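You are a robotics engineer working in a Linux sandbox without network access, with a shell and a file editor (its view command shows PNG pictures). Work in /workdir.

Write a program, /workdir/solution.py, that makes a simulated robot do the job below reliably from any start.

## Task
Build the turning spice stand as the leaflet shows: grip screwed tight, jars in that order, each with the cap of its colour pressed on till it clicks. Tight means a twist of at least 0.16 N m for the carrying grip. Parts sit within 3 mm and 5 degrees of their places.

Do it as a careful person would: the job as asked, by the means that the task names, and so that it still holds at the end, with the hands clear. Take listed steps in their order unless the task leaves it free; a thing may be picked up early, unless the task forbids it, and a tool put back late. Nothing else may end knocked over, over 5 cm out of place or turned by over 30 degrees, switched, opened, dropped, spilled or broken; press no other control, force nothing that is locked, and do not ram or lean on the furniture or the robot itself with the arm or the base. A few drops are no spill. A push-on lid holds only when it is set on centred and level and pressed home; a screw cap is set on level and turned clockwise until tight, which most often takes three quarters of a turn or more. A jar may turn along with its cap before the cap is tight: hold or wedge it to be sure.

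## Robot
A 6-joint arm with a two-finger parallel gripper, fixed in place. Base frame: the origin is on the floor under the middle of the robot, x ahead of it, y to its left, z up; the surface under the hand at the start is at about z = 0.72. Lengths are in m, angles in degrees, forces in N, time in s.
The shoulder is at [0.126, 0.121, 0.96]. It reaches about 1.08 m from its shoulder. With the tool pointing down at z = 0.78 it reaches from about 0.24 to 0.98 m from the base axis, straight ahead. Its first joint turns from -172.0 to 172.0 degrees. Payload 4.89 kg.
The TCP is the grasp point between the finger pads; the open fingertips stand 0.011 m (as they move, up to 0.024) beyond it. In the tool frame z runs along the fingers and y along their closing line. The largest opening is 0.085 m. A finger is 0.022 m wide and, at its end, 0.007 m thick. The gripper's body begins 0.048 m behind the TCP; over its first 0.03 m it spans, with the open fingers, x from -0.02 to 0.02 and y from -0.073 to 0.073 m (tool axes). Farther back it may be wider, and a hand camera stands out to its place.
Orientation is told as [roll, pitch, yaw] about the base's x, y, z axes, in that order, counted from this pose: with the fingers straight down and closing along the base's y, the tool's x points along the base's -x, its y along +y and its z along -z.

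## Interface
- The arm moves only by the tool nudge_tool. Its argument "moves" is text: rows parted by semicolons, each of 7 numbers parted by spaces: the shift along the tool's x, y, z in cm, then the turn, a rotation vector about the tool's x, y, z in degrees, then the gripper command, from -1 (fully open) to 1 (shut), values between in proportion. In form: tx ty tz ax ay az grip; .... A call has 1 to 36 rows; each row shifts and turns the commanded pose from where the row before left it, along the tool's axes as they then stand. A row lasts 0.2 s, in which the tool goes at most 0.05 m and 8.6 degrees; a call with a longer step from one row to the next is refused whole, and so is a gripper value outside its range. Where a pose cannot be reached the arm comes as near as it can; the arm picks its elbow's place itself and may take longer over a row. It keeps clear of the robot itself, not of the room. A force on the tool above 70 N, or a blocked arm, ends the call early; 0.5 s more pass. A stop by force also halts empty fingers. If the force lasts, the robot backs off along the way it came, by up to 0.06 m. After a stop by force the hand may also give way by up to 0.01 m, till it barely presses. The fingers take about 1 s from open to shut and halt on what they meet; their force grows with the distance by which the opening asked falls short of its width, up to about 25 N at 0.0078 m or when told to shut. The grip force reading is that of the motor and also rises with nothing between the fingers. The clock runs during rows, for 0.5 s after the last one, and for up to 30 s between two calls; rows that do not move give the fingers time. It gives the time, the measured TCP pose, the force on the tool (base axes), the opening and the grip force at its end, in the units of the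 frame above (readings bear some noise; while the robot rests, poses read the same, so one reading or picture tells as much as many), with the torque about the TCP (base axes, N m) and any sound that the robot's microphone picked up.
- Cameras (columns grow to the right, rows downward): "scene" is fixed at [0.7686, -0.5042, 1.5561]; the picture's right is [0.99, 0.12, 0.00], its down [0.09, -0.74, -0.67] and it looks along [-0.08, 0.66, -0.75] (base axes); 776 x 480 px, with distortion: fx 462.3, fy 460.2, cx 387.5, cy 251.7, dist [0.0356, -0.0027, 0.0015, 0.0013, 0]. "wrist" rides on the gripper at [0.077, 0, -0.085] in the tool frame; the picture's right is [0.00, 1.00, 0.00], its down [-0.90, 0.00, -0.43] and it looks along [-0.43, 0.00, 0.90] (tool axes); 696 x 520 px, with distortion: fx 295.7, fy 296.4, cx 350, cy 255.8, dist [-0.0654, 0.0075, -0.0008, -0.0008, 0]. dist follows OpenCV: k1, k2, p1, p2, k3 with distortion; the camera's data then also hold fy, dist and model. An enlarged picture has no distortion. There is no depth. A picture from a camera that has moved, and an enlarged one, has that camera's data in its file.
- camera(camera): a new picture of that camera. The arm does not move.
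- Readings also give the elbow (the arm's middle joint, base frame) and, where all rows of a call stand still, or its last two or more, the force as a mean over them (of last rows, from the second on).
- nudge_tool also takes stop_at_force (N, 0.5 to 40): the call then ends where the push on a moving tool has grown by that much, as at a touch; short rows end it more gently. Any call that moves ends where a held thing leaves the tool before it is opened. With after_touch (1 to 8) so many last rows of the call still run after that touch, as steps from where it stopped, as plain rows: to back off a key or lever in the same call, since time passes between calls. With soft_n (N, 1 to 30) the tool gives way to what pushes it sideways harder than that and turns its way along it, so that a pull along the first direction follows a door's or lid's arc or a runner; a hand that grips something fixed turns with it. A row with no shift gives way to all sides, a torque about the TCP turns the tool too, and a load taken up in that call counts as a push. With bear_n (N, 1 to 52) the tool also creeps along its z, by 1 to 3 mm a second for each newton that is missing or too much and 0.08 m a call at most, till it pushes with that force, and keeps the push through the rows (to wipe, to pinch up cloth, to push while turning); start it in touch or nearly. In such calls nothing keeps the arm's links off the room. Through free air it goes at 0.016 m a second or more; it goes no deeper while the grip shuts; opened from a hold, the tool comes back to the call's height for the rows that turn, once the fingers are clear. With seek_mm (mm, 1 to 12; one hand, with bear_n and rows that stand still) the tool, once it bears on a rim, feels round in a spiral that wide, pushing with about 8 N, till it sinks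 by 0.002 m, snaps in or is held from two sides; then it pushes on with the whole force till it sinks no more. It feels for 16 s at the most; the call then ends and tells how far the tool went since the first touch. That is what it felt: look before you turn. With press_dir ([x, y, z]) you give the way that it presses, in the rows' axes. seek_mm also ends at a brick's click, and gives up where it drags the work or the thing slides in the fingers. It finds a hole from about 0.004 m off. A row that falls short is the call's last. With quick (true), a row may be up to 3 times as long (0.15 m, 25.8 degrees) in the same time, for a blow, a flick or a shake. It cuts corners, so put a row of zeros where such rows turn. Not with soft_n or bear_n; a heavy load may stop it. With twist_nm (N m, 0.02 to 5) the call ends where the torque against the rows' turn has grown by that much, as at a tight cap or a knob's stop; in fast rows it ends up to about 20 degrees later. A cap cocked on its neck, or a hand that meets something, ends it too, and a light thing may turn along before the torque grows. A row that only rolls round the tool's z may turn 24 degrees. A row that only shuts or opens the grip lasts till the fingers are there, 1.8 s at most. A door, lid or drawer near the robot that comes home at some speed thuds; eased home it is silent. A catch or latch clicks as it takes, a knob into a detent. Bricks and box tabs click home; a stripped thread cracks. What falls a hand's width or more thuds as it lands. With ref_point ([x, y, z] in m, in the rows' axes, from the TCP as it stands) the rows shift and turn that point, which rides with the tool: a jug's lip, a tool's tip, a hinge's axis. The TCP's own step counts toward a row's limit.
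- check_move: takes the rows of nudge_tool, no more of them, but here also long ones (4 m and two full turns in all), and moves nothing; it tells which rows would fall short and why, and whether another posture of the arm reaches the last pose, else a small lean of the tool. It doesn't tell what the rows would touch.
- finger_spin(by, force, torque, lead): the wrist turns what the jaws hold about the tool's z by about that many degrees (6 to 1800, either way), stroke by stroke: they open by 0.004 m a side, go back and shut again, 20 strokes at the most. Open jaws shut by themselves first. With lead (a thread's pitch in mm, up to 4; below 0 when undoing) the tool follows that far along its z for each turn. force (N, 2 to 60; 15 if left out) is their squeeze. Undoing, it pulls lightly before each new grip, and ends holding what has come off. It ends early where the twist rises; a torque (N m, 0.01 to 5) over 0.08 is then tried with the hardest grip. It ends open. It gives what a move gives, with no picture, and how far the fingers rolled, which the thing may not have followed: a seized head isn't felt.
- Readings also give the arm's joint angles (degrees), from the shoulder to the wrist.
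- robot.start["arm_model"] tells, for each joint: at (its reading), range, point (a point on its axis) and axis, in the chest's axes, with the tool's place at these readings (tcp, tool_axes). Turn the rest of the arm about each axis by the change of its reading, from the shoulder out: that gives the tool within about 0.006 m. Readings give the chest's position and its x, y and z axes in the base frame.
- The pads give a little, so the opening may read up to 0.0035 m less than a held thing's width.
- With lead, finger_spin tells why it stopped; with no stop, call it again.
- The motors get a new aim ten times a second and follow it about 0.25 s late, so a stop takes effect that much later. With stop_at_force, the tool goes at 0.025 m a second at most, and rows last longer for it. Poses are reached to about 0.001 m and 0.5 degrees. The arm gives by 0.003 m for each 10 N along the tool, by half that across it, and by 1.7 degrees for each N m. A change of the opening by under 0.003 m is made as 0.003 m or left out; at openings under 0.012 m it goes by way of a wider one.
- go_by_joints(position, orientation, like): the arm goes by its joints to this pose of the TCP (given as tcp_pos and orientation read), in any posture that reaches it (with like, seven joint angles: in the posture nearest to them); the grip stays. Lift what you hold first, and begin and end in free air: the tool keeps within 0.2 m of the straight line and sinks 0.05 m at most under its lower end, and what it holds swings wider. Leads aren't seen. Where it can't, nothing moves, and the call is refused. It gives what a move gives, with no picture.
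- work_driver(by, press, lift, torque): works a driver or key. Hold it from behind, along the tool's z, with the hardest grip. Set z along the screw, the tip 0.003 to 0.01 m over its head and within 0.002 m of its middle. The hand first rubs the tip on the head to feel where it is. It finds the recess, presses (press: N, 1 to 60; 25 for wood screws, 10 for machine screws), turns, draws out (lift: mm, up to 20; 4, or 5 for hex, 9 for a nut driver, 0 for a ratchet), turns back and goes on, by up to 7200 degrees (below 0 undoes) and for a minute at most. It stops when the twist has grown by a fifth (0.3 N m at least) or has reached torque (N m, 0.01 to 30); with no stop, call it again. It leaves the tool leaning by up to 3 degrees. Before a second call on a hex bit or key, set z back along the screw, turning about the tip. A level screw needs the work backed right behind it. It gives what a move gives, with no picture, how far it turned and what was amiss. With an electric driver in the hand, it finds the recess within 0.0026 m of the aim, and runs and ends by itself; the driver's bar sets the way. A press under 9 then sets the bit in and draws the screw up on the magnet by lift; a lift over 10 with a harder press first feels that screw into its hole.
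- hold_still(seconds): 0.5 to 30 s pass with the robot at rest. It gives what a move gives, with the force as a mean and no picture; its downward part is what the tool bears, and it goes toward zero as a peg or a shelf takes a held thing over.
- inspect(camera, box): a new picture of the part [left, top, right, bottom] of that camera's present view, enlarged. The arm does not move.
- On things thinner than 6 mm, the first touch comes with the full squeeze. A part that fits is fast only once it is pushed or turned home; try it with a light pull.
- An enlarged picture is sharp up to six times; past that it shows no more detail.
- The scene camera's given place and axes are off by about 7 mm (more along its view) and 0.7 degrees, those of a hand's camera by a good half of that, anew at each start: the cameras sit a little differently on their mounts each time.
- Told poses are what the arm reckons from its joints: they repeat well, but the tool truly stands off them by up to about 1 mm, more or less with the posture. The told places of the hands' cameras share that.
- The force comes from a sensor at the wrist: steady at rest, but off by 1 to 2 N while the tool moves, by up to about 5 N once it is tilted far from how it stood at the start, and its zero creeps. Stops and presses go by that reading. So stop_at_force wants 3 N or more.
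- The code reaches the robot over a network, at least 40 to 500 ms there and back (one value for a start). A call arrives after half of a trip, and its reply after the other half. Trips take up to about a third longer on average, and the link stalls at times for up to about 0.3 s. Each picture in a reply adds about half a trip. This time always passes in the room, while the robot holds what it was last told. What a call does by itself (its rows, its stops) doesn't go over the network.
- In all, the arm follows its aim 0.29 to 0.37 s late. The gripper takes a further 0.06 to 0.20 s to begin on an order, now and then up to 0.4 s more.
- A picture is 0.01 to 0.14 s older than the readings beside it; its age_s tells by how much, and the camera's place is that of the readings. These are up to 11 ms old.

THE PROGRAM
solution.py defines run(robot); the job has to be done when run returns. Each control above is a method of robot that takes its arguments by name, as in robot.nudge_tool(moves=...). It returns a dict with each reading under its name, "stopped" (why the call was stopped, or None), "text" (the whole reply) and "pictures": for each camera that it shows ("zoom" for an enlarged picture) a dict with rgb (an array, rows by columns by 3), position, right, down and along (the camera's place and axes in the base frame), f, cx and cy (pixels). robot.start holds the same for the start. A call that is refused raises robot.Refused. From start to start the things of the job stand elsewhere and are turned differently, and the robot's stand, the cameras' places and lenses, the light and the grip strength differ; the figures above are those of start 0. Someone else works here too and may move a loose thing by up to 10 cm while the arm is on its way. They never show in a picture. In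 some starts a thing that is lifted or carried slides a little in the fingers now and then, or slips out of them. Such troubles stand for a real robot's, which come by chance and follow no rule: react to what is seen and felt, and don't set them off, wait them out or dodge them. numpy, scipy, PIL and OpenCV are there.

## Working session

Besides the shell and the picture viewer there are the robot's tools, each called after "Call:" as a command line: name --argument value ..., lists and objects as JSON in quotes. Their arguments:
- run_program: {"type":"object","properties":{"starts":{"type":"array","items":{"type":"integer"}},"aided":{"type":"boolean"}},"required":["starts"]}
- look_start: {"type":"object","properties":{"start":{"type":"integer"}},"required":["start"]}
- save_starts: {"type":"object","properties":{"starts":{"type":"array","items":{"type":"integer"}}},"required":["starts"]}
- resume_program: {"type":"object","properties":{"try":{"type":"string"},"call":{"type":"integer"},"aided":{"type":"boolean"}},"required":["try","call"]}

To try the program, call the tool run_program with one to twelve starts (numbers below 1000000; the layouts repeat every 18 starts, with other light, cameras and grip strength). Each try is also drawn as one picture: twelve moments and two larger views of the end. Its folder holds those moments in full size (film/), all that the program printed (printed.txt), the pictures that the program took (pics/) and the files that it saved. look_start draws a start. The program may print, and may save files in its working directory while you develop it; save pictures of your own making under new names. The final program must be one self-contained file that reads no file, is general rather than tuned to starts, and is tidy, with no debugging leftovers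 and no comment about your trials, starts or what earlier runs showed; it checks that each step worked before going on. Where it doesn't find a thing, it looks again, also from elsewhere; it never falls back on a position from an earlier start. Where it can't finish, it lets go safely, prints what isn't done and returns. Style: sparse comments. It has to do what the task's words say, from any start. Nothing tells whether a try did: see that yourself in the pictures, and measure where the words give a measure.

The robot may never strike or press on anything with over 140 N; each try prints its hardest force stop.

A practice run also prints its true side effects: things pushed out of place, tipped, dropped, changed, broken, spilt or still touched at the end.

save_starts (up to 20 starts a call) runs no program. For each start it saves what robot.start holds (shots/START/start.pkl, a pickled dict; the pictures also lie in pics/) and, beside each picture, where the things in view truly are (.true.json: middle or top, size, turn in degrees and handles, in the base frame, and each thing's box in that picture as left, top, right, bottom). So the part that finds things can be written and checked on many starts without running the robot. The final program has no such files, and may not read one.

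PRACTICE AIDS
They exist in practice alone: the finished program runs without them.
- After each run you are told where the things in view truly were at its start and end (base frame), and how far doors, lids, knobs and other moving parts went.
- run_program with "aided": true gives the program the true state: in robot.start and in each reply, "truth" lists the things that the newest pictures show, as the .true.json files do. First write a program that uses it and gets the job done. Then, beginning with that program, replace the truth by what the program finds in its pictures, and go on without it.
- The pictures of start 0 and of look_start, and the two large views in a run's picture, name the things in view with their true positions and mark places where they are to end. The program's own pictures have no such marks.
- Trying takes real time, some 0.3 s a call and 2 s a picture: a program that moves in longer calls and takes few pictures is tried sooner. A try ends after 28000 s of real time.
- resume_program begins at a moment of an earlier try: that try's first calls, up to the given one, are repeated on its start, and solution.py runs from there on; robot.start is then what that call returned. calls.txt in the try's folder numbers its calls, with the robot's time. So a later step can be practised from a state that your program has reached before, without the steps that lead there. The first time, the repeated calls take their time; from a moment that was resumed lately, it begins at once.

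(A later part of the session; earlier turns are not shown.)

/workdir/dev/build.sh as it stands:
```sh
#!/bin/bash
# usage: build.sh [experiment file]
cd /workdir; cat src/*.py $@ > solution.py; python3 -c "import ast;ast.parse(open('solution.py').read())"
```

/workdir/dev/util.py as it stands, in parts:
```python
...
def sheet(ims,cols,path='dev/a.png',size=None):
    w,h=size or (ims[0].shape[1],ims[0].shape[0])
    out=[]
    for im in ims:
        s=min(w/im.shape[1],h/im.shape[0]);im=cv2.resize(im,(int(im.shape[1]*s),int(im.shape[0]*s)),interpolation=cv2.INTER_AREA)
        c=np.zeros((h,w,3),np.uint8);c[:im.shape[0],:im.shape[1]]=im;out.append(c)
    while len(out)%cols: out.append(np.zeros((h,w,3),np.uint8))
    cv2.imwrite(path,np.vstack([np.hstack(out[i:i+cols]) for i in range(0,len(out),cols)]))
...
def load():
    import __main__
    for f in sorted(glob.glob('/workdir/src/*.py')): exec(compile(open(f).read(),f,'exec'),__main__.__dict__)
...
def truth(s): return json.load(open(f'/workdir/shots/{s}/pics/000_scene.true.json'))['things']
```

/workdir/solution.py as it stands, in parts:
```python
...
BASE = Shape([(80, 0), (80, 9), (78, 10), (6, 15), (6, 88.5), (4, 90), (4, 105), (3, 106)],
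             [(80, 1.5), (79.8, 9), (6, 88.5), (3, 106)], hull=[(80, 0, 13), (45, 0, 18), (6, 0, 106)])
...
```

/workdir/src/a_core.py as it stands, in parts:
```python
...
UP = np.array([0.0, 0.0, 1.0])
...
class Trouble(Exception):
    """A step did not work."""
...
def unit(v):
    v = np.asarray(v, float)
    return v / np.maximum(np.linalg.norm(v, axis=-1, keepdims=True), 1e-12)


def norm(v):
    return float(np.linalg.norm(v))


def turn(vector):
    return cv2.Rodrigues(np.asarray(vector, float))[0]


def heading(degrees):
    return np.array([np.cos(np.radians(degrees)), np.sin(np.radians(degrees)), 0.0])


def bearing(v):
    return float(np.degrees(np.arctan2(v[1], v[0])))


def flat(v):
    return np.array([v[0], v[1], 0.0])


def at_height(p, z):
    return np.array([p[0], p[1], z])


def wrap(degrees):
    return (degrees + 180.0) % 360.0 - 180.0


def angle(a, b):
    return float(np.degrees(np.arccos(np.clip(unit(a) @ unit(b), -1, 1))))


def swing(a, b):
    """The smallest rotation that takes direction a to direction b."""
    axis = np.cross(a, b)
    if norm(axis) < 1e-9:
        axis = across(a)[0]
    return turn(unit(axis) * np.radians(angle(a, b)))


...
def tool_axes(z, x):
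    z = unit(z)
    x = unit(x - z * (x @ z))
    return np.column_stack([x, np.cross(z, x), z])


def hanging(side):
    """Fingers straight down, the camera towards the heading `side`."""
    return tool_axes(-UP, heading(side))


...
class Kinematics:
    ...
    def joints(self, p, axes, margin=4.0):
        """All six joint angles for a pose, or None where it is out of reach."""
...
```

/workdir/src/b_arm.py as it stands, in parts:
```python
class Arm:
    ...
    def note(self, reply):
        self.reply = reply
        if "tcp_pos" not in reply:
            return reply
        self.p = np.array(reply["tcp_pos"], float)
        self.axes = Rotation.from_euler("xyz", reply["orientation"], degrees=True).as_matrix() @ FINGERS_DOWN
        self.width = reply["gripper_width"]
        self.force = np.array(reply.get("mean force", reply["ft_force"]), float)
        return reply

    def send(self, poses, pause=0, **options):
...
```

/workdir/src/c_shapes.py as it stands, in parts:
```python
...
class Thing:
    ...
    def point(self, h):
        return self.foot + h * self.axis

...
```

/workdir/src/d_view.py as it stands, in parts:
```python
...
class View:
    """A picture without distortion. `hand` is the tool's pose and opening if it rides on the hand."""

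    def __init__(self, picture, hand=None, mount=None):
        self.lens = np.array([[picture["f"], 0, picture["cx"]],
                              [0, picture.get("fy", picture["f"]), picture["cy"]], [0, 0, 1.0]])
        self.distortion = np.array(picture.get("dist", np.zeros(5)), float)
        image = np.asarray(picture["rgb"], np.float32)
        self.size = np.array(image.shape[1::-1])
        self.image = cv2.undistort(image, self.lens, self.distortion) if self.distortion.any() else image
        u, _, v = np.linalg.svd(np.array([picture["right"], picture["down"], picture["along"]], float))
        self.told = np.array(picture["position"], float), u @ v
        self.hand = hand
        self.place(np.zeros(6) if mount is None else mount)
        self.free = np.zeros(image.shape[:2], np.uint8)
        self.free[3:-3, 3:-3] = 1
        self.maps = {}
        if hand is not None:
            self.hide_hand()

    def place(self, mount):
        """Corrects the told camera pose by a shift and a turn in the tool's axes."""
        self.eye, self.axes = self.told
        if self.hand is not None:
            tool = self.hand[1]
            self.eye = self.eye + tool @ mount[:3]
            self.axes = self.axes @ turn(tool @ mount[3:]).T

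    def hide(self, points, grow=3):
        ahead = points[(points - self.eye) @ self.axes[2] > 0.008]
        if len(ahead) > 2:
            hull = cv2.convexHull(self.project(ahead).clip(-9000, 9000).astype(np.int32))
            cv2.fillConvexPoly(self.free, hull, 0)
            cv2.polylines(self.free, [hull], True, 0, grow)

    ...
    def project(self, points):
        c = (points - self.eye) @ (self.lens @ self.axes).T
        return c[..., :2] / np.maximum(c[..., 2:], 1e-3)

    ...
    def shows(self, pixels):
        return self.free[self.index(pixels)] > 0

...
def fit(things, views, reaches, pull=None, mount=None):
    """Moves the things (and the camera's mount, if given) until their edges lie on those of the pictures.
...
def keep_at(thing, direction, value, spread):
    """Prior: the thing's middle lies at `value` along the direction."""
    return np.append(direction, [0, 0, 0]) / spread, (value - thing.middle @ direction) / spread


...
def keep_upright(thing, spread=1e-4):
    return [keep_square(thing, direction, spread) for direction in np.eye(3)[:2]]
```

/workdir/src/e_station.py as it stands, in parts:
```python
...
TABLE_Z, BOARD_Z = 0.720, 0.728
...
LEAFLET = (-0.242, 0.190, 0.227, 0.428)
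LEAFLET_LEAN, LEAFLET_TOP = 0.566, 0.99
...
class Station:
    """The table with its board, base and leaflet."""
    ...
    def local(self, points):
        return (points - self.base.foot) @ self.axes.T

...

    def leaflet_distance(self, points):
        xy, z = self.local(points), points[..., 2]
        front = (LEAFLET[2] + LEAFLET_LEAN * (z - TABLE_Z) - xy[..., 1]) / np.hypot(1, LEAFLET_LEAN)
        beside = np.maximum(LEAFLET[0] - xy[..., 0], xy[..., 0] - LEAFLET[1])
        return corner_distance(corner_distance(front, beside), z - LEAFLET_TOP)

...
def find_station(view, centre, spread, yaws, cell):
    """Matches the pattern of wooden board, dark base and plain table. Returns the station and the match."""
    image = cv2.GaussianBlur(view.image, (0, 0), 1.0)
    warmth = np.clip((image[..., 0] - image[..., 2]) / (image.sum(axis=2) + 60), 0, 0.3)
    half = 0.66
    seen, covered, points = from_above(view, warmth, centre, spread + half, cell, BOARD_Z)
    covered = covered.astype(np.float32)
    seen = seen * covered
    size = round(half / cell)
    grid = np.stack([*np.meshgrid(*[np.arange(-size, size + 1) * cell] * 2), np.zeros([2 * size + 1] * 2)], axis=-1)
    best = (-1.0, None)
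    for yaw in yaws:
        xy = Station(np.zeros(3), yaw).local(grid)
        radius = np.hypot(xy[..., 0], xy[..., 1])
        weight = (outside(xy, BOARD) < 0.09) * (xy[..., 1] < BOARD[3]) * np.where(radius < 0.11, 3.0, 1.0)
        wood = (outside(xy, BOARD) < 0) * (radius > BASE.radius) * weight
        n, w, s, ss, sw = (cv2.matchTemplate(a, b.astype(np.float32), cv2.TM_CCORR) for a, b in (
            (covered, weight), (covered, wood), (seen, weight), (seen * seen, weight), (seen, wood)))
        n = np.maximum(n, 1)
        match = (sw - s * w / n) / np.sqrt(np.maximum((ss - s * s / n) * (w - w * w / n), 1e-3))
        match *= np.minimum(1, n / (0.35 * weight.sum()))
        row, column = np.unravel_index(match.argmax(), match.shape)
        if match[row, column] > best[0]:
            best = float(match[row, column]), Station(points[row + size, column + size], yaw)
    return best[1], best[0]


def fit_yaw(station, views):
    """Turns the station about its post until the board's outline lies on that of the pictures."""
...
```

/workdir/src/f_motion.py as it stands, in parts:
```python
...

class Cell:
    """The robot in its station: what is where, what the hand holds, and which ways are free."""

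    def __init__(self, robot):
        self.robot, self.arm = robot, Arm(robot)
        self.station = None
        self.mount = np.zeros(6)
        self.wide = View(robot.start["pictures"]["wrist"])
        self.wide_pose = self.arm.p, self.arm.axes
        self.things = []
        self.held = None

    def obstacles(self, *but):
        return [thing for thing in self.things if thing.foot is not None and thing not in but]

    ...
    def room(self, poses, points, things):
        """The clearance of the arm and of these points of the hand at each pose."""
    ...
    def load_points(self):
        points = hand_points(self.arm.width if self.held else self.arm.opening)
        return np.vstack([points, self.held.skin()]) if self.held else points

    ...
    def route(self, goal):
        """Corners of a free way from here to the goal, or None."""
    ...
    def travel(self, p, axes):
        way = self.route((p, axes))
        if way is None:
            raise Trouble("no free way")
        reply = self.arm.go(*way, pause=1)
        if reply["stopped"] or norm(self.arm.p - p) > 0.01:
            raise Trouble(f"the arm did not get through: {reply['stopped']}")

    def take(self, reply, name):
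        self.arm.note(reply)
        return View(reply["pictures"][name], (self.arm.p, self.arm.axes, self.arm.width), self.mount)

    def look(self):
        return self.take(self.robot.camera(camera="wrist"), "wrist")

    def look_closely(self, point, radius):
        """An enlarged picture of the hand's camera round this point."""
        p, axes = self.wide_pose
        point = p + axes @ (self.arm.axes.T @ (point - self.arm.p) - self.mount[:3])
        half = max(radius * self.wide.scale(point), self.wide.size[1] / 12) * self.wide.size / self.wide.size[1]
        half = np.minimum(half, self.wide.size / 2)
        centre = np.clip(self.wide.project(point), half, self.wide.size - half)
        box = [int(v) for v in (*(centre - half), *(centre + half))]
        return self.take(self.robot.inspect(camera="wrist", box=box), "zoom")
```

```bash
cd /workdir && python3 - <<'E'
s=open('src/b_arm.py').read()
s=s.replace('''        self.reply = reply
        if "tcp_pos" not in reply:
            return reply
''','''        self.reply = reply
''')
s=s.replace('''        self.force = np.array(reply.get("mean force", reply["ft_force"]), float)
''','''        self.force = np.array(reply.get("mean force", reply["ft_force"]), float)
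        self.roll = reply["joint angles"][-1]
''')
open('src/b_arm.py','w').write(s)
s=open('src/f_motion.py').read()
s=s.replace('''    def take(self, reply, name):
        self.arm.note(reply)
        return View(reply["pictures"][name], (self.arm.p, self.arm.axes, self.arm.width), self.mount)
''','''    def take(self, reply, name):
        return View(reply["pictures"][name], (self.arm.p, self.arm.axes, self.arm.width), self.mount, self.gain)

    def vantage(self, target, offset, side=None):
        """A free pose with the camera near `target + offset`, looking at the target."""
        points, things = self.load_points(), self.obstacles()
        side = bearing(self.arm.axes[:, 0]) if side is None else side
        homeward = unit(flat(self.station.place(0, -0.5, 0) - target))
        for shift, roll in itertools.product(np.arange(0, 1.3, 0.15), (0, 180, 30, -30, 150, -150, 60, -60, 90, -90)):
            sight = -unit(offset + shift * norm(offset) * homeward)
            axes = tool_axes(sight, heading(side + roll)) @ swing(SIGHT, UP)
            p = target - sight * norm(offset) - axes @ CAMERA
            if self.arm.model.joints(p, axes, margin=6.0) is not None and self.room([(p, axes)], points, things)[0] > 0.02:
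                return p, axes
        raise Trouble("no place to look from")
''')
s=s.replace('''        self.mount = np.zeros(6)
''','''        self.mount, self.gain = np.zeros(6), None
''')
s=s.replace('''class Cell:''','''CAMERA = np.array([0.077, 0.0, -0.085])
SIGHT = unit([-0.14, 0.0, 1.0])


class Cell:''')
open('src/f_motion.py','w').write(s)
s=open('src/d_view.py').read()
s=s.replace('hand=None, mount=None):','hand=None, mount=None, gain=None):').replace('        self.hand = hand\n','        self.hand, self.gain = hand, gain\n')
open('src/d_view.py','w').write(s)
E
cat >> dev/util.py <<'E'
class Fake:
    def __init__(s,n): s.start=pickle.load(open(f'/workdir/shots/{n}/start.pkl','rb'))
def truepost(s):
    import __main__ as M
    t=[o for o in truth(s) if o['name']=='ball ring'][0];return np.array(t['centre'])-.045*M.heading(-45)-.160*M.heading(45)
def fakeview(c,p,axes,w=.085):
    import __main__ as M
    pic=dict(c.robot.start['pictures']['wrist']);p0,a0=c.wide_pose;R=axes@a0.T
    for k in('right','down','along'): pic[k]=R@np.array(pic[k])
    pic['position']=p+R@(np.array(pic['position'])-p0);return M.View(pic,(p,axes,w))
E
cat > dev/t8.py <<'E'
from util import *;load()
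SURVEY=((0.2,0.1,0),(0.36,0.26,-90),(0.42,0.05,0),(0.34,-0.1,-90),(0,-0.14,-90),(-0.34,-0.1,-90),(-0.45,0.05,180),(-0.42,0.26,-90),(-0.22,0.1,180))
ims=[]
for s in range(18):
    c=Cell(Fake(s));st=c.station=Station(truepost(s),-45.)
    x,y=np.meshgrid(np.arange(-.62,.56,.004),np.arange(.42,-.35,-.004));P=st.base.foot+np.stack([x,y],-1)@st.axes+.02*UP;n=np.zeros(x.shape);L=[]
    for a,b,side in SURVEY:
        p,ax=c.vantage(st.place(a,b,BOARD_Z),.33*UP,st.yaw+side);L.append((int(angle(ax[:,2],-UP)),int(wrap(bearing(ax[:,0])-st.yaw-side))))
        if c.route((p,ax)) is None: L.append('NOROUTE')
        c.arm.p,c.arm.axes=p,ax
        v=fakeview(c,p,ax);v.hide(st.leaflet_corners()) if hasattr(st,'leaflet_corners') else 0
        n+=v.shows(v.project(P))*(np.linalg.norm(P-v.eye,axis=2)<.46)
    print(s,L)
    im=cv2.applyColorMap((n*50).clip(0,255).astype(np.uint8),cv2.COLORMAP_JET)
    for o in truth(s):
        u=st.local(np.array(o['centre']));cv2.circle(im,(int((u[0]+.62)/.004),int((.42-u[1])/.004)),3,(255,255,255),-1)
    ims.append(im)
sheet(ims,6)
E
python3 - <<'E'
s=open('/workdir/src/e_station.py').read()
s=s.replace('''    def leaflet_distance(''','''    def leaflet_corners(self):
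        edge = ((LEAFLET[2], TABLE_Z), (LEAFLET[2] + LEAFLET_LEAN * (LEAFLET_TOP - TABLE_Z), LEAFLET_TOP), (LEAFLET[3], TABLE_Z))
        return np.array([self.place(x, y + 0.01, z) for x in (LEAFLET[0] + 0.015, LEAFLET[1] - 0.015) for y, z in edge])

    def leaflet_distance(''')
open('/workdir/src/e_station.py','w').write(s)
E
python3 dev/t8.py
```

```text
0 [(7, 0), (16, -178), (7, 0), (7, 0), (7, 0), (7, 0), (7, 0), (7, 150), (7, 0)]
1 [(7, 0), (7, -180), (7, 0), (7, 0), (7, 0), (7, 0), (7, 0), (7, -180), (7, 0)]
2 [(7, 0), (7, -180), (7, 0), (7, 0), (7, 0), (7, 0), (7, 0), (7, -180), (7, 0)]
3 [(7, 0), (24, -176), (7, 0), (7, 0), (7, 0), (7, 0), (7, 0), (7, 150), (7, 0)]
4 [(7, 0), (7, 150), (7, 0), (7, 0), (7, 0), (7, 0), (7, 0), (7, 150), (7, 0)]
5 [(7, 0), (7, -180), (7, 0), (7, 0), (7, 0), (7, 0), (7, 0), (7, -180), (7, 0)]
6 [(7, 0), (24, 149), (14, -1), (7, -180), (7, 0), (7, 0), (7, 0), (7, 150), (7, 0)]
7 [(7, 0), (7, 150), (7, 0), (7, 0), (7, 0), (7, 0), (7, 0), (7, 150), (7, 0)]
8 [(7, 0), (16, -178), (7, 0), (7, 0), (7, 0), (7, 0), (7, 0), (7, 150), (7, 0)]
9 [(7, 0), (16, -178), (7, 0), (7, 0), (7, 0), (7, 0), (7, 0), (7, 150), (7, 0)]
10 [(7, 0), (24, -176), (7, 30), (7, 0), (7, 0), (7, 0), (7, 0), (7, -150), (7, 0)]
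11 [(7, 0), (16, -178), (7, 0), (7, 0), (7, 0), (7, 0), (7, 0), (7, 150), (7, 0)]
12 [(7, 0), (7, -180), (7, 0), (7, 0), (7, 0), (7, 0), (7, 0), (7, -180), (7, 0)]
13 [(7, 0), (24, -176), (7, 0), (7, 0), (7, 0), (7, 0), (7, 0), (7, 150), (7, 0)]
14 [(7, 0), (7, 150), (7, 0), (7, 0), (7, 0), (7, 0), (7, 0), (7, 150), (7, 0)]
15 [(7, 0), (7, 150), (7, 0), (7, 0), (7, 0), (7, 0), (7, 0), (7, 150), (7, 0)]
16 [(7, 0), (16, 149), (7, 0), (7, 0), (7, 0), (7, 0), (7, 0), (7, 150), (7, 0)]
17 [(7, 0), (7, -180), (7, 0), (7, 0), (7, 0), (7, 0), (7, 0), (7, -180), (7, 0)]
```

View /workdir/dev/a.png

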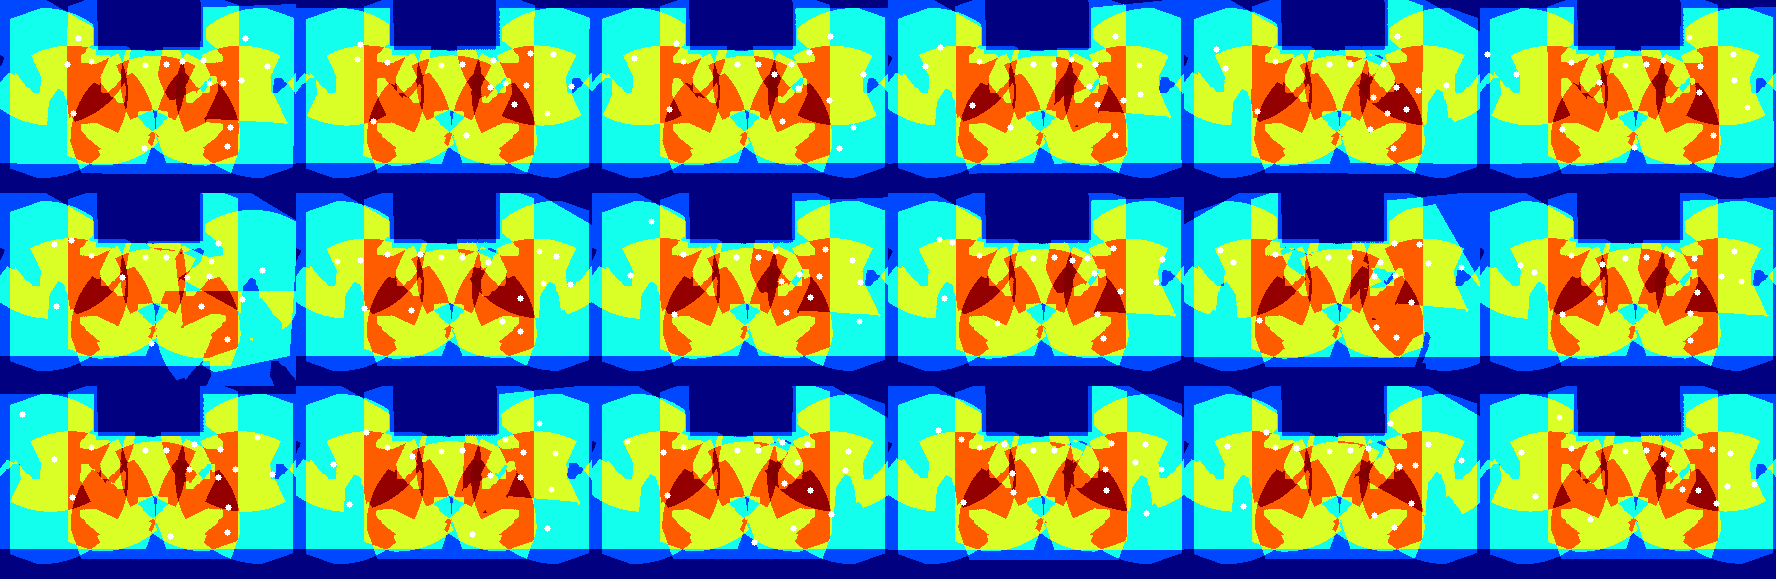

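```bash
cd /workdir && cat > src/g_look.py <<'E'


# ---------------------------------------------------------------- looking round

# Where the camera looks on its round (x, y from the post) and which way it faces there.
ROUND = ((0.2, 0.1, 0), (0.38, 0.26, 90), (0.47, 0.05, 0), (0.36, -0.1, -90), (0, -0.15, -90), (-0.36, -0.1, -90),
         (-0.52, 0.08, 180), (-0.46, 0.26, 90), (-0.22, 0.1, 180), (0, 0.1, -90))
COARSE = (0.008,) * 4 + (0.004,) * 3
FINE = (0.003, 0.003, 0.002, 0.002, 0.001, 0.001, 0.0006, 0.0006)


class Lookout(Cell):
    """Finds the station and the parts."""

    def find_base(self):
        """Finds the station in the scene camera, then the post and the hand camera's mount from close by."""
        scene = View(self.robot.start["pictures"]["scene"])
        for attempt in range(3):
            centre = scene.eye + scene.axes[2] * (BOARD_Z - scene.eye[2]) / scene.axes[2][2]
            self.station = find_station(scene, centre, 0.3, bearing(centre) - 90 + np.arange(-75, 76, 2.0), 0.01)
            self.travel(self.station.place(0, 0, 0.96 + 0.04 * attempt), hanging(self.station.yaw - 90))
            views = [self.look()]
            self.station = find_station(views[0], self.station.base.foot, 0.07, [self.station.yaw], 0.005)
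            base = self.station.base
            fit([base], views, COARSE, lambda t: keep_upright(t) + [keep_at(t, UP, BOARD_Z + BASE.height / 2, 0.002)])
            for side, lean in ((-180, 0), (-90, -28), (-90, 22), (-10, 0)):
                axes = hanging(self.station.yaw + side)
                axes = turn(axes[:, 1] * np.radians(lean)) @ axes
                pose = base.point(0.042) - 0.13 * axes[:, 2], axes
                if self.route(pose) is not None:
                    self.travel(*pose)
                    views.append(self.look())
            if fit([base], views, COARSE + FINE + (0.0005,) * 3, keep_upright, self.mount)[0] > 0.5:
                return
            self.mount[:] = 0
            self.travel(at_height(self.wide_pose[0] * 0.9, 1.0 + 0.1 * attempt), self.wide_pose[1])
            scene = View(self.robot.camera(camera="scene")["pictures"]["scene"])
        raise Trouble("the base is not to be seen")

    def look_from(self, target, offset, side=None):
        self.travel(*self.vantage(target, offset, side))
        view = self.look()
        view.hide(self.station.leaflet_corners(), 1)
        return view

    def go_round(self):
        return [self.look_from(self.station.place(x, y, BOARD_Z), 0.33 * UP, self.station.yaw + side)
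                for x, y, side in ROUND]
E
sed -i 's/    return best\[1\], best\[0\]/    return best[1]/; s/Matches the pattern of wooden board, dark base and plain table. Returns the station and the match./Matches the pattern of wooden board, dark base and plain table./' src/e_station.py
cat > dev/e4.py <<'E'

import pickle,time,traceback
def run(robot):
    LOG=[];c=Lookout(robot);take=c.take;tag=['cal']
    def logged(r,n):
        LOG.append(dict(tag=tag[0],pic=r['pictures'][n],p=c.arm.p,axes=c.arm.axes,width=c.arm.width,truth=r.get('truth')));return take(r,n)
    c.take=logged
    try:
        c.find_base();tag[0]='round';V=c.go_round();fit_yaw(c.station,V)
        for o in robot.start['truth']:
            if o['tilt']>10 or o['name'] in('salt jar','ball ring','white jar cap'):
                tag[0]=o['name'];t=np.array(o['centre'])
                for a in (0,180): c.look_from(t,.21*unit(UP+.4*heading(c.station.yaw+a-30)))
    except Exception as e: print(traceback.format_exc()[-300:])
    print(c.station.yaw,c.arm.reply['time'])
    pickle.dump(dict(log=LOG,mount=c.mount,post=c.station.base.foot,yaw=c.station.yaw),open('log.pkl','wb'))
E
bash dev/build.sh dev/e4.py
```

```text
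(no output)
```

Call:
run_program --starts '[0,1,2,3,4,5,6,7,8]' --aided true

```text
start 0: the program ran to its end; ended at 137 s after 57 calls; force stops 0; side effects: none; picture: runs/007_start0/film.png
truly, at the start (base frame, m): bearing washer middle [0.694, 0.34, 0.742], turned -45.0 degrees; ball ring middle [0.754, 0.28, 0.743], turned -45.0 degrees; bearing washer middle [0.55, 0.501, 0.742], turned -45.0 degrees; turntable middle [0.354, 0.407, 0.748], turned 85.0 degrees; brass collar middle [0.476, 0.559, 0.736], turned -25.0 degrees; salt jar middle [0.924, 0.022, 0.758], turned -31.0 degrees; pepper jar middle [1.054, 0.132, 0.75], turned 103.0 degrees; chilli jar middle [0.822, 0.106, 0.758], turned -45.0 degrees; curry jar middle [0.809, 0.245, 0.758], turned 124.0 degrees; thyme jar middle [0.87, 0.188, 0.758], turned 157.0 degrees; ginger jar middle [1.037, -0.01, 0.754], turned 104.0 degrees; toothpick jar middle [0.865, 0.065, 0.758], turned -57.0 degrees; carrying grip middle [0.583, 0.603, 0.735], turned 68.0 degrees; white jar cap middle [0.695, -0.123, 0.728], turned 12.0 degrees; black jar cap middle [0.457, 0.104, 0.728], turned 173.0 degrees; red jar cap middle [0.758, -0.079, 0.736], turned 128.0 degrees
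truly, at the end (base frame, m): bearing washer middle [0.694, 0.34, 0.742], turned -45.0 degrees; ball ring middle [0.754, 0.28, 0.743], turned -45.0 degrees; bearing washer middle [0.55, 0.501, 0.742], turned -45.0 degrees; turntable middle [0.354, 0.407, 0.748], turned 85.0 degrees; brass collar middle [0.476, 0.559, 0.736], turned -25.0 degrees; salt jar middle [0.924, 0.022, 0.758], turned -31.0 degrees; pepper jar middle [1.054, 0.132, 0.75], turned 103.0 degrees; chilli jar middle [0.822, 0.106, 0.758], turned -45.0 degrees; curry jar middle [0.809, 0.245, 0.758], turned 124.0 degrees; thyme jar middle [0.87, 0.188, 0.758], turned 157.0 degrees; ginger jar middle [1.037, -0.01, 0.754], turned 104.0 degrees; toothpick jar middle [0.865, 0.065, 0.758], turned -57.0 degrees; carrying grip middle [0.583, 0.603, 0.735], turned 68.0 degrees; white jar cap middle [0.695, -0.123, 0.728], turned 12.0 degrees; black jar cap middle [0.457, 0.104, 0.728], turned 173.0 degrees; red jar cap middle [0.758, -0.079, 0.736], turned 128.0 degrees
-45.06608241402516 136.3

start 1: the program ran to its end; ended at 140 s after 70 calls; force stops 0; side effects: none; picture: runs/007_start1/film.png
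truly, at the start (base frame, m): bearing washer middle [0.623, 0.411, 0.742], turned -45.0 degrees; ball ring middle [0.683, 0.351, 0.743], turned -45.0 degrees; bearing washer middle [0.479, 0.571, 0.742], turned -45.0 degrees; turntable middle [0.272, 0.441, 0.748], turned -137.0 degrees; brass collar middle [0.451, 0.697, 0.728], turned 139.0 degrees; salt jar middle [0.972, 0.123, 0.758], turned -24.0 degrees; pepper jar middle [0.808, 0.111, 0.758], turned 38.0 degrees; chilli jar middle [0.751, 0.177, 0.758], turned -45.0 degrees; curry jar middle [0.784, 0.277, 0.758], turned -171.0 degrees; thyme jar middle [0.7, 0.207, 0.758], turned 47.0 degrees; ginger jar middle [0.932, -0.018, 0.741], turned 46.0 degrees; toothpick jar middle [0.909, 0.19, 0.758], turned 66.0 degrees; carrying grip middle [0.404, 0.663, 0.743], turned -90.0 degrees; white jar cap middle [0.72, 0.092, 0.736], turned -45.0 degrees; black jar cap middle [0.495, 0.14, 0.732], turned 80.0 degrees; red jar cap middle [0.788, -0.027, 0.736], turned -161.0 degrees
truly, at the end (base frame, m): bearing washer middle [0.623, 0.411, 0.742], turned -45.0 degrees; ball ring middle [0.683, 0.351, 0.743], turned -45.0 degrees; bearing washer middle [0.479, 0.571, 0.742], turned -45.0 degrees; turntable middle [0.272, 0.441, 0.748], turned -137.0 degrees; brass collar middle [0.451, 0.697, 0.728], turned 139.0 degrees; salt jar middle [0.972, 0.123, 0.758], turned -24.0 degrees; pepper jar middle [0.808, 0.111, 0.758], turned 38.0 degrees; chilli jar middle [0.751, 0.177, 0.758], turned -45.0 degrees; curry jar middle [0.784, 0.277, 0.758], turned -171.0 degrees; thyme jar middle [0.7, 0.207, 0.758], turned 47.0 degrees; ginger jar middle [0.932, -0.018, 0.741], turned 46.0 degrees; toothpick jar middle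 [0.909, 0.19, 0.758], turned 66.0 degrees; carrying grip middle [0.404, 0.663, 0.743], turned -90.0 degrees; white jar cap middle [0.72, 0.092, 0.736], turned -45.0 degrees; black jar cap middle [0.495, 0.14, 0.732], turned 80.0 degrees; red jar cap middle [0.788, -0.027, 0.736], turned -161.0 degrees
-44.85674298673073 139.4

start 2: the program ran to its end; ended at 124 s after 57 calls; force stops 0; side effects: none; picture: runs/007_start2/film.png
truly, at the start (base frame, m): bearing washer middle [0.552, 0.411, 0.742], turned -45.0 degrees; ball ring middle [0.612, 0.351, 0.743], turned -45.0 degrees; bearing washer middle [0.409, 0.571, 0.742], turned -45.0 degrees; turntable middle [0.234, 0.476, 0.748], turned -102.0 degrees; brass collar middle [0.441, 0.641, 0.728], turned 46.0 degrees; salt jar middle [0.897, 0.225, 0.746], turned 94.0 degrees; pepper jar middle [0.713, 0.048, 0.758], turned -13.0 degrees; chilli jar middle [0.66, 0.17, 0.758], turned 22.0 degrees; curry jar middle [0.706, 0.257, 0.758], turned -45.0 degrees; thyme jar middle [0.632, 0.277, 0.758], turned -75.0 degrees; ginger jar middle [0.791, 0.242, 0.758], turned 80.0 degrees; toothpick jar middle [0.883, 0.027, 0.741], turned -141.0 degrees; carrying grip middle [0.281, 0.718, 0.743], turned -4.0 degrees; white jar cap middle [0.606, -0.116, 0.728], turned 51.0 degrees; black jar cap middle [0.52, 0.124, 0.736], turned -45.0 degrees; red jar cap middle [0.706, -0.096, 0.735], turned 4.0 degrees
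truly, at the end (base frame, m): bearing washer middle [0.552, 0.411, 0.742], turned -45.0 degrees; ball ring middle [0.612, 0.351, 0.743], turned -45.0 degrees; bearing washer middle [0.409, 0.571, 0.742], turned -45.0 degrees; turntable middle [0.234, 0.476, 0.748], turned -102.0 degrees; brass collar middle [0.441, 0.641, 0.728], turned 46.0 degrees; salt jar middle [0.897, 0.225, 0.746], turned 94.0 degrees; pepper jar middle [0.713, 0.048, 0.758], turned -13.0 degrees; chilli jar middle [0.66, 0.17, 0.758], turned 22.0 degrees; curry jar middle [0.706, 0.257, 0.758], turned -45.0 degrees; thyme jar middle [0.632, 0.277, 0.758], turned -75.0 degrees; ginger jar middle [0.791, 0.242, 0.758], turned 80.0 degrees; toothpick jar middle [0.883, 0.027, 0.741], turned -141.0 degrees; carrying grip middle [0.281, 0.718, 0.743], turned -4.0 degrees; white jar cap middle [0.606, -0.116, 0.728], turned 51.0 degrees; red jar cap middle [0.706, -0.096, 0.735], turned 4.0 degrees; green jar cap middle [0.754, -0.008, 0.736], turned 149.0 degrees
-44.90415998355765 123.8

start 3: the program ran to its end; ended at 139 s after 60 calls; force stops 0; side effects: none; picture: runs/007_start3/film.png
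truly, at the start (base frame, m): bearing washer middle [0.764, 0.34, 0.742], turned -45.0 degrees; ball ring middle [0.824, 0.28, 0.743], turned -45.0 degrees; bearing washer middle [0.621, 0.501, 0.742], turned -45.0 degrees; turntable middle [0.479, 0.395, 0.748], turned -45.0 degrees; brass collar middle [0.554, 0.651, 0.734], turned -58.0 degrees; salt jar middle [0.919, -0.016, 0.758], turned -51.0 degrees; pepper jar middle [0.941, 0.164, 0.758], turned -138.0 degrees; chilli jar middle [1.063, 0.036, 0.758], turned 103.0 degrees; curry jar middle [0.889, 0.247, 0.758], turned -43.0 degrees; thyme jar middle [0.864, 0.12, 0.758], turned 167.0 degrees; ginger jar middle [1.078, 0.19, 0.743], turned -64.0 degrees; toothpick jar middle [0.983, -0.048, 0.758], turned -85.0 degrees; carrying grip middle [0.458, 0.64, 0.743], turned 10.0 degrees; white jar cap middle [0.833, 0.047, 0.736], turned -136.0 degrees; black jar cap middle [0.524, 0.226, 0.736], turned 37.0 degrees; red jar cap middle [0.798, -0.094, 0.732], turned 113.0 degrees
truly, at the end (base frame, m): bearing washer middle [0.764, 0.34, 0.742], turned -45.0 degrees; ball ring middle [0.824, 0.28, 0.743], turned -45.0 degrees; bearing washer middle [0.621, 0.501, 0.742], turned -45.0 degrees; turntable middle [0.479, 0.395, 0.748], turned -45.0 degrees; brass collar middle [0.554, 0.651, 0.734], turned -58.0 degrees; salt jar middle [0.919, -0.016, 0.758], turned -51.0 degrees; pepper jar middle [0.941, 0.164, 0.758], turned -138.0 degrees; chilli jar middle [1.063, 0.036, 0.758], turned 103.0 degrees; curry jar middle [0.889, 0.247, 0.758], turned -43.0 degrees; thyme jar middle [0.864, 0.12, 0.758], turned 167.0 degrees; ginger jar middle [1.078, 0.19, 0.743], turned -64.0 degrees; toothpick jar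 middle [0.983, -0.048, 0.758], turned -85.0 degrees; carrying grip middle [0.458, 0.64, 0.743], turned 10.0 degrees; white jar cap middle [0.833, 0.047, 0.736], turned -136.0 degrees; black jar cap middle [0.524, 0.226, 0.736], turned 37.0 degrees; red jar cap middle [0.798, -0.094, 0.732], turned 113.0 degrees
-44.9533301570233 138.8

start 4: the program ran to its end; ended at 123 s after 58 calls; force stops 0; side effects: none; picture: runs/007_start4/film.png
truly, at the start (base frame, m): bearing washer middle [0.658, 0.375, 0.742], turned -45.0 degrees; ball ring middle [0.718, 0.315, 0.743], turned -45.0 degrees; bearing washer middle [0.515, 0.536, 0.742], turned -45.0 degrees; turntable middle [0.324, 0.448, 0.748], turned 112.0 degrees; brass collar middle [0.384, 0.739, 0.733], turned -10.0 degrees; salt jar middle [0.786, 0.122, 0.758], turned 50.0 degrees; pepper jar middle [0.686, 0.071, 0.758], turned -45.0 degrees; chilli jar middle [0.932, -0.014, 0.758], turned -139.0 degrees; curry jar middle [0.812, 0.221, 0.758], turned -45.0 degrees; thyme jar middle [0.693, 0.156, 0.758], turned -178.0 degrees; ginger jar middle [0.93, 0.262, 0.741], turned -40.0 degrees; toothpick jar middle [0.841, 0.05, 0.758], turned 142.0 degrees; carrying grip middle [0.356, 0.66, 0.743], turned -161.0 degrees; white jar cap middle [0.75, 0.03, 0.736], turned -82.0 degrees; black jar cap middle [0.593, 0.076, 0.736], turned 53.0 degrees; red jar cap middle [0.604, -0.041, 0.728], turned -45.0 degrees
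truly, at the end (base frame, m): bearing washer middle [0.658, 0.375, 0.742], turned -45.0 degrees; ball ring middle [0.718, 0.315, 0.743], turned -45.0 degrees; bearing washer middle [0.515, 0.536, 0.742], turned -45.0 degrees; turntable middle [0.324, 0.448, 0.748], turned 112.0 degrees; brass collar middle [0.384, 0.739, 0.733], turned -10.0 degrees; salt jar middle [0.786, 0.122, 0.758], turned 50.0 degrees; pepper jar middle [0.686, 0.071, 0.758], turned -45.0 degrees; chilli jar middle [0.932, -0.014, 0.758], turned -139.0 degrees; curry jar middle [0.812, 0.221, 0.758], turned -45.0 degrees; thyme jar middle [0.693, 0.156, 0.758], turned -178.0 degrees; ginger jar middle [0.93, 0.262, 0.741], turned -40.0 degrees; toothpick jar middle [0.841, 0.05, 0.758], turned 142.0 degrees; carrying grip middle [0.356, 0.66, 0.743], turned -161.0 degrees; white jar cap middle [0.75, 0.03, 0.736], turned -82.0 degrees; black jar cap middle [0.593, 0.076, 0.736], turned 53.0 degrees; red jar cap middle [0.604, -0.041, 0.728], turned -45.0 degrees
-45.02796947046003 122.4

start 5: the program ran to its end; ended at 134 s after 56 calls; force stops 0; side effects: none; picture: runs/007_start5/film.png
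truly, at the start (base frame, m): bearing washer middle [0.623, 0.411, 0.742], turned -45.0 degrees; ball ring middle [0.683, 0.351, 0.743], turned -45.0 degrees; bearing washer middle [0.479, 0.571, 0.742], turned -45.0 degrees; turntable middle [0.264, 0.407, 0.748], turned -172.0 degrees; brass collar middle [0.291, 0.692, 0.736], turned 58.0 degrees; salt jar middle [0.96, 0.132, 0.758], turned 124.0 degrees; pepper jar middle [0.832, 0.192, 0.758], turned -127.0 degrees; chilli jar middle [0.758, 0.122, 0.758], turned -153.0 degrees; curry jar middle [0.746, 0.315, 0.758], turned 26.0 degrees; thyme jar middle [0.501, 0.434, 0.758], turned 114.0 degrees; ginger jar middle [0.89, 0.059, 0.758], turned 131.0 degrees; toothpick jar middle [0.883, 0.305, 0.741], turned 143.0 degrees; carrying grip middle [0.263, 0.829, 0.735], turned 126.0 degrees; white jar cap middle [0.675, -0.039, 0.732], turned -42.0 degrees; black jar cap middle [0.416, 0.153, 0.728], turned -113.0 degrees; red jar cap middle [0.848, -0.054, 0.732], turned -72.0 degrees
truly, at the end (base frame, m): bearing washer middle [0.623, 0.411, 0.742], turned -45.0 degrees; ball ring middle [0.683, 0.351, 0.743], turned -45.0 degrees; bearing washer middle [0.479, 0.571, 0.742], turned -45.0 degrees; turntable middle [0.264, 0.407, 0.748], turned -172.0 degrees; brass collar middle [0.291, 0.692, 0.736], turned 58.0 degrees; salt jar middle [0.96, 0.132, 0.758], turned 124.0 degrees; pepper jar middle [0.832, 0.192, 0.758], turned -127.0 degrees; chilli jar middle [0.758, 0.122, 0.758], turned -153.0 degrees; curry jar middle [0.746, 0.315, 0.758], turned 26.0 degrees; thyme jar middle [0.501, 0.434, 0.758], turned 114.0 degrees; ginger jar middle [0.89, 0.059, 0.758], turned 131.0 degrees; toothpick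 jar middle [0.883, 0.305, 0.741], turned 143.0 degrees; carrying grip middle [0.263, 0.829, 0.735], turned 126.0 degrees; white jar cap middle [0.675, -0.039, 0.732], turned -42.0 degrees; red jar cap middle [0.848, -0.054, 0.732], turned -72.0 degrees; yellow jar cap middle [0.666, 0.146, 0.736], turned -45.0 degrees
-45.06477605070636 132.9

start 6: the program ran to its end; ended at 116 s after 54 calls; force stops 0; side effects: none; picture: runs/007_start6/film.png
truly, at the start (base frame, m): bearing washer middle [0.8, 0.376, 0.742], turned -45.0 degrees; ball ring middle [0.86, 0.316, 0.743], turned -45.0 degrees; bearing washer middle [0.656, 0.536, 0.742], turned -45.0 degrees; turntable middle [0.412, 0.489, 0.748], turned 21.0 degrees; brass collar middle [0.641, 0.635, 0.733], turned -61.0 degrees; salt jar middle [1.096, 0.009, 0.758], turned 124.0 degrees; pepper jar middle [0.822, 0.077, 0.758], turned -81.0 degrees; chilli jar middle [0.928, 0.142, 0.758], turned -45.0 degrees; curry jar middle [0.865, 0.201, 0.758], turned 79.0 degrees; thyme jar middle [0.681, 0.387, 0.758], turned 9.0 degrees; ginger jar middle [0.977, 0.178, 0.758], turned -43.0 degrees; toothpick jar middle [1.049, 0.208, 0.758], turned 15.0 degrees; carrying grip middle [0.581, 0.67, 0.743], turned -98.0 degrees; white jar cap middle [0.957, -0.016, 0.736], turned 35.0 degrees; black jar cap middle [0.575, 0.116, 0.728], turned -35.0 degrees; red jar cap middle [0.804, -0.089, 0.728], turned 94.0 degrees
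truly, at the end (base frame, m): bearing washer middle [0.8, 0.376, 0.742], turned -45.0 degrees; ball ring middle [0.86, 0.316, 0.743], turned -45.0 degrees; bearing washer middle [0.656, 0.536, 0.742], turned -45.0 degrees; turntable middle [0.412, 0.489, 0.748], turned 21.0 degrees; brass collar middle [0.641, 0.635, 0.733], turned -61.0 degrees; salt jar middle [1.096, 0.009, 0.758], turned 124.0 degrees; pepper jar middle [0.822, 0.077, 0.758], turned -81.0 degrees; chilli jar middle [0.928, 0.142, 0.758], turned -45.0 degrees; curry jar middle [0.865, 0.201, 0.758], turned 79.0 degrees; thyme jar middle [0.681, 0.387, 0.758], turned 9.0 degrees; ginger jar middle [0.977, 0.178, 0.758], turned -43.0 degrees; toothpick jar middle [1.049, 0.208, 0.758], turned 15.0 degrees; carrying grip middle [0.581, 0.67, 0.743], turned -98.0 degrees; white jar cap middle [0.957, -0.016, 0.736], turned 35.0 degrees; black jar cap middle [0.575, 0.116, 0.728], turned -35.0 degrees; red jar cap middle [0.804, -0.089, 0.728], turned 94.0 degrees
-44.9851873052833 115.4

start 7: the program ran to its end; ended at 125 s after 50 calls; force stops 0; side effects: none; picture: runs/007_start7/film.png
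truly, at the start (base frame, m): bearing washer middle [0.658, 0.376, 0.742], turned -45.0 degrees; ball ring middle [0.718, 0.316, 0.743], turned -45.0 degrees; bearing washer middle [0.515, 0.536, 0.742], turned -45.0 degrees; turntable middle [0.298, 0.448, 0.748], turned 125.0 degrees; brass collar middle [0.422, 0.596, 0.736], turned -69.0 degrees; salt jar middle [0.877, 0.014, 0.758], turned 49.0 degrees; pepper jar middle [0.988, 0.052, 0.758], turned 129.0 degrees; chilli jar middle [0.949, -0.067, 0.75], turned 163.0 degrees; curry jar middle [0.609, 0.446, 0.758], turned -66.0 degrees; thyme jar middle [0.778, 0.228, 0.758], turned 158.0 degrees; ginger jar middle [0.652, 0.02, 0.758], turned 134.0 degrees; toothpick jar middle [0.955, 0.118, 0.758], turned -118.0 degrees; carrying grip middle [0.354, 0.659, 0.743], turned -159.0 degrees; white jar cap middle [0.768, 0.037, 0.736], turned -115.0 degrees; black jar cap middle [0.426, 0.309, 0.736], turned -161.0 degrees; red jar cap middle [0.674, -0.058, 0.728], turned -118.0 degrees
truly, at the end (base frame, m): bearing washer middle [0.658, 0.376, 0.742], turned -45.0 degrees; ball ring middle [0.718, 0.316, 0.743], turned -45.0 degrees; bearing washer middle [0.515, 0.536, 0.742], turned -45.0 degrees; turntable middle [0.298, 0.448, 0.748], turned 125.0 degrees; brass collar middle [0.422, 0.596, 0.736], turned -69.0 degrees; salt jar middle [0.877, 0.014, 0.758], turned 49.0 degrees; pepper jar middle [0.988, 0.052, 0.758], turned 129.0 degrees; chilli jar middle [0.949, -0.067, 0.75], turned 163.0 degrees; curry jar middle [0.609, 0.446, 0.758], turned -66.0 degrees; thyme jar middle [0.778, 0.228, 0.758], turned 158.0 degrees; ginger jar middle [0.652, 0.02, 0.758], turned 134.0 degrees; toothpick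 jar middle [0.955, 0.118, 0.758], turned -118.0 degrees; carrying grip middle [0.354, 0.659, 0.743], turned -159.0 degrees; white jar cap middle [0.768, 0.037, 0.736], turned -115.0 degrees; black jar cap middle [0.426, 0.309, 0.736], turned -161.0 degrees; red jar cap middle [0.674, -0.058, 0.728], turned -118.0 degrees
-45.81714957144983 124.6

start 8: the program ran to its end; ended at 128 s after 58 calls; force stops 0; side effects: none; picture: runs/007_start8/film.png
truly, at the start (base frame, m): bearing washer middle [0.694, 0.482, 0.742], turned -45.0 degrees; ball ring middle [0.754, 0.421, 0.743], turned -45.0 degrees; bearing washer middle [0.55, 0.642, 0.742], turned -45.0 degrees; turntable middle [0.358, 0.498, 0.748], turned -26.0 degrees; brass collar middle [0.344, 0.733, 0.736], turned 145.0 degrees; salt jar middle [0.875, 0.194, 0.758], turned -45.0 degrees; pepper jar middle [0.967, 0.256, 0.758], turned -65.0 degrees; chilli jar middle [0.826, 0.257, 0.758], turned -101.0 degrees; curry jar middle [0.821, 0.388, 0.758], turned 33.0 degrees; thyme jar middle [0.754, 0.289, 0.758], turned -48.0 degrees; ginger jar middle [0.974, 0.065, 0.754], turned 14.0 degrees; toothpick jar middle [1.015, 0.147, 0.758], turned 41.0 degrees; carrying grip middle [0.557, 0.827, 0.735], turned -3.0 degrees; white jar cap middle [0.791, 0.163, 0.736], turned -45.0 degrees; black jar cap middle [0.678, 0.187, 0.736], turned 130.0 degrees; red jar cap middle [0.858, -0.045, 0.732], turned -78.0 degrees
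truly, at the end (base frame, m): bearing washer middle [0.694, 0.482, 0.742], turned -45.0 degrees; ball ring middle [0.754, 0.421, 0.743], turned -45.0 degrees; bearing washer middle [0.55, 0.642, 0.742], turned -45.0 degrees; turntable middle [0.358, 0.498, 0.748], turned -26.0 degrees; brass collar middle [0.344, 0.733, 0.736], turned 145.0 degrees; salt jar middle [0.875, 0.194, 0.758], turned -45.0 degrees; pepper jar middle [0.967, 0.256, 0.758], turned -65.0 degrees; chilli jar middle [0.826, 0.257, 0.758], turned -101.0 degrees; curry jar middle [0.821, 0.388, 0.758], turned 33.0 degrees; thyme jar middle [0.843, 0.327, 0.758], turned -54.0 degrees; ginger jar middle [0.974, 0.065, 0.754], turned 14.0 degrees; toothpick jar middle [1.015, 0.147, 0.758], turned 41.0 degrees; carrying grip middle [0.557, 0.827, 0.735], turned -3.0 degrees; white jar cap middle [0.791, 0.163, 0.736], turned -45.0 degrees; black jar cap middle [0.678, 0.187, 0.736], turned 130.0 degrees; red jar cap middle [0.858, -0.045, 0.732], turned -78.0 degrees
-44.807740399486086 127.3
```

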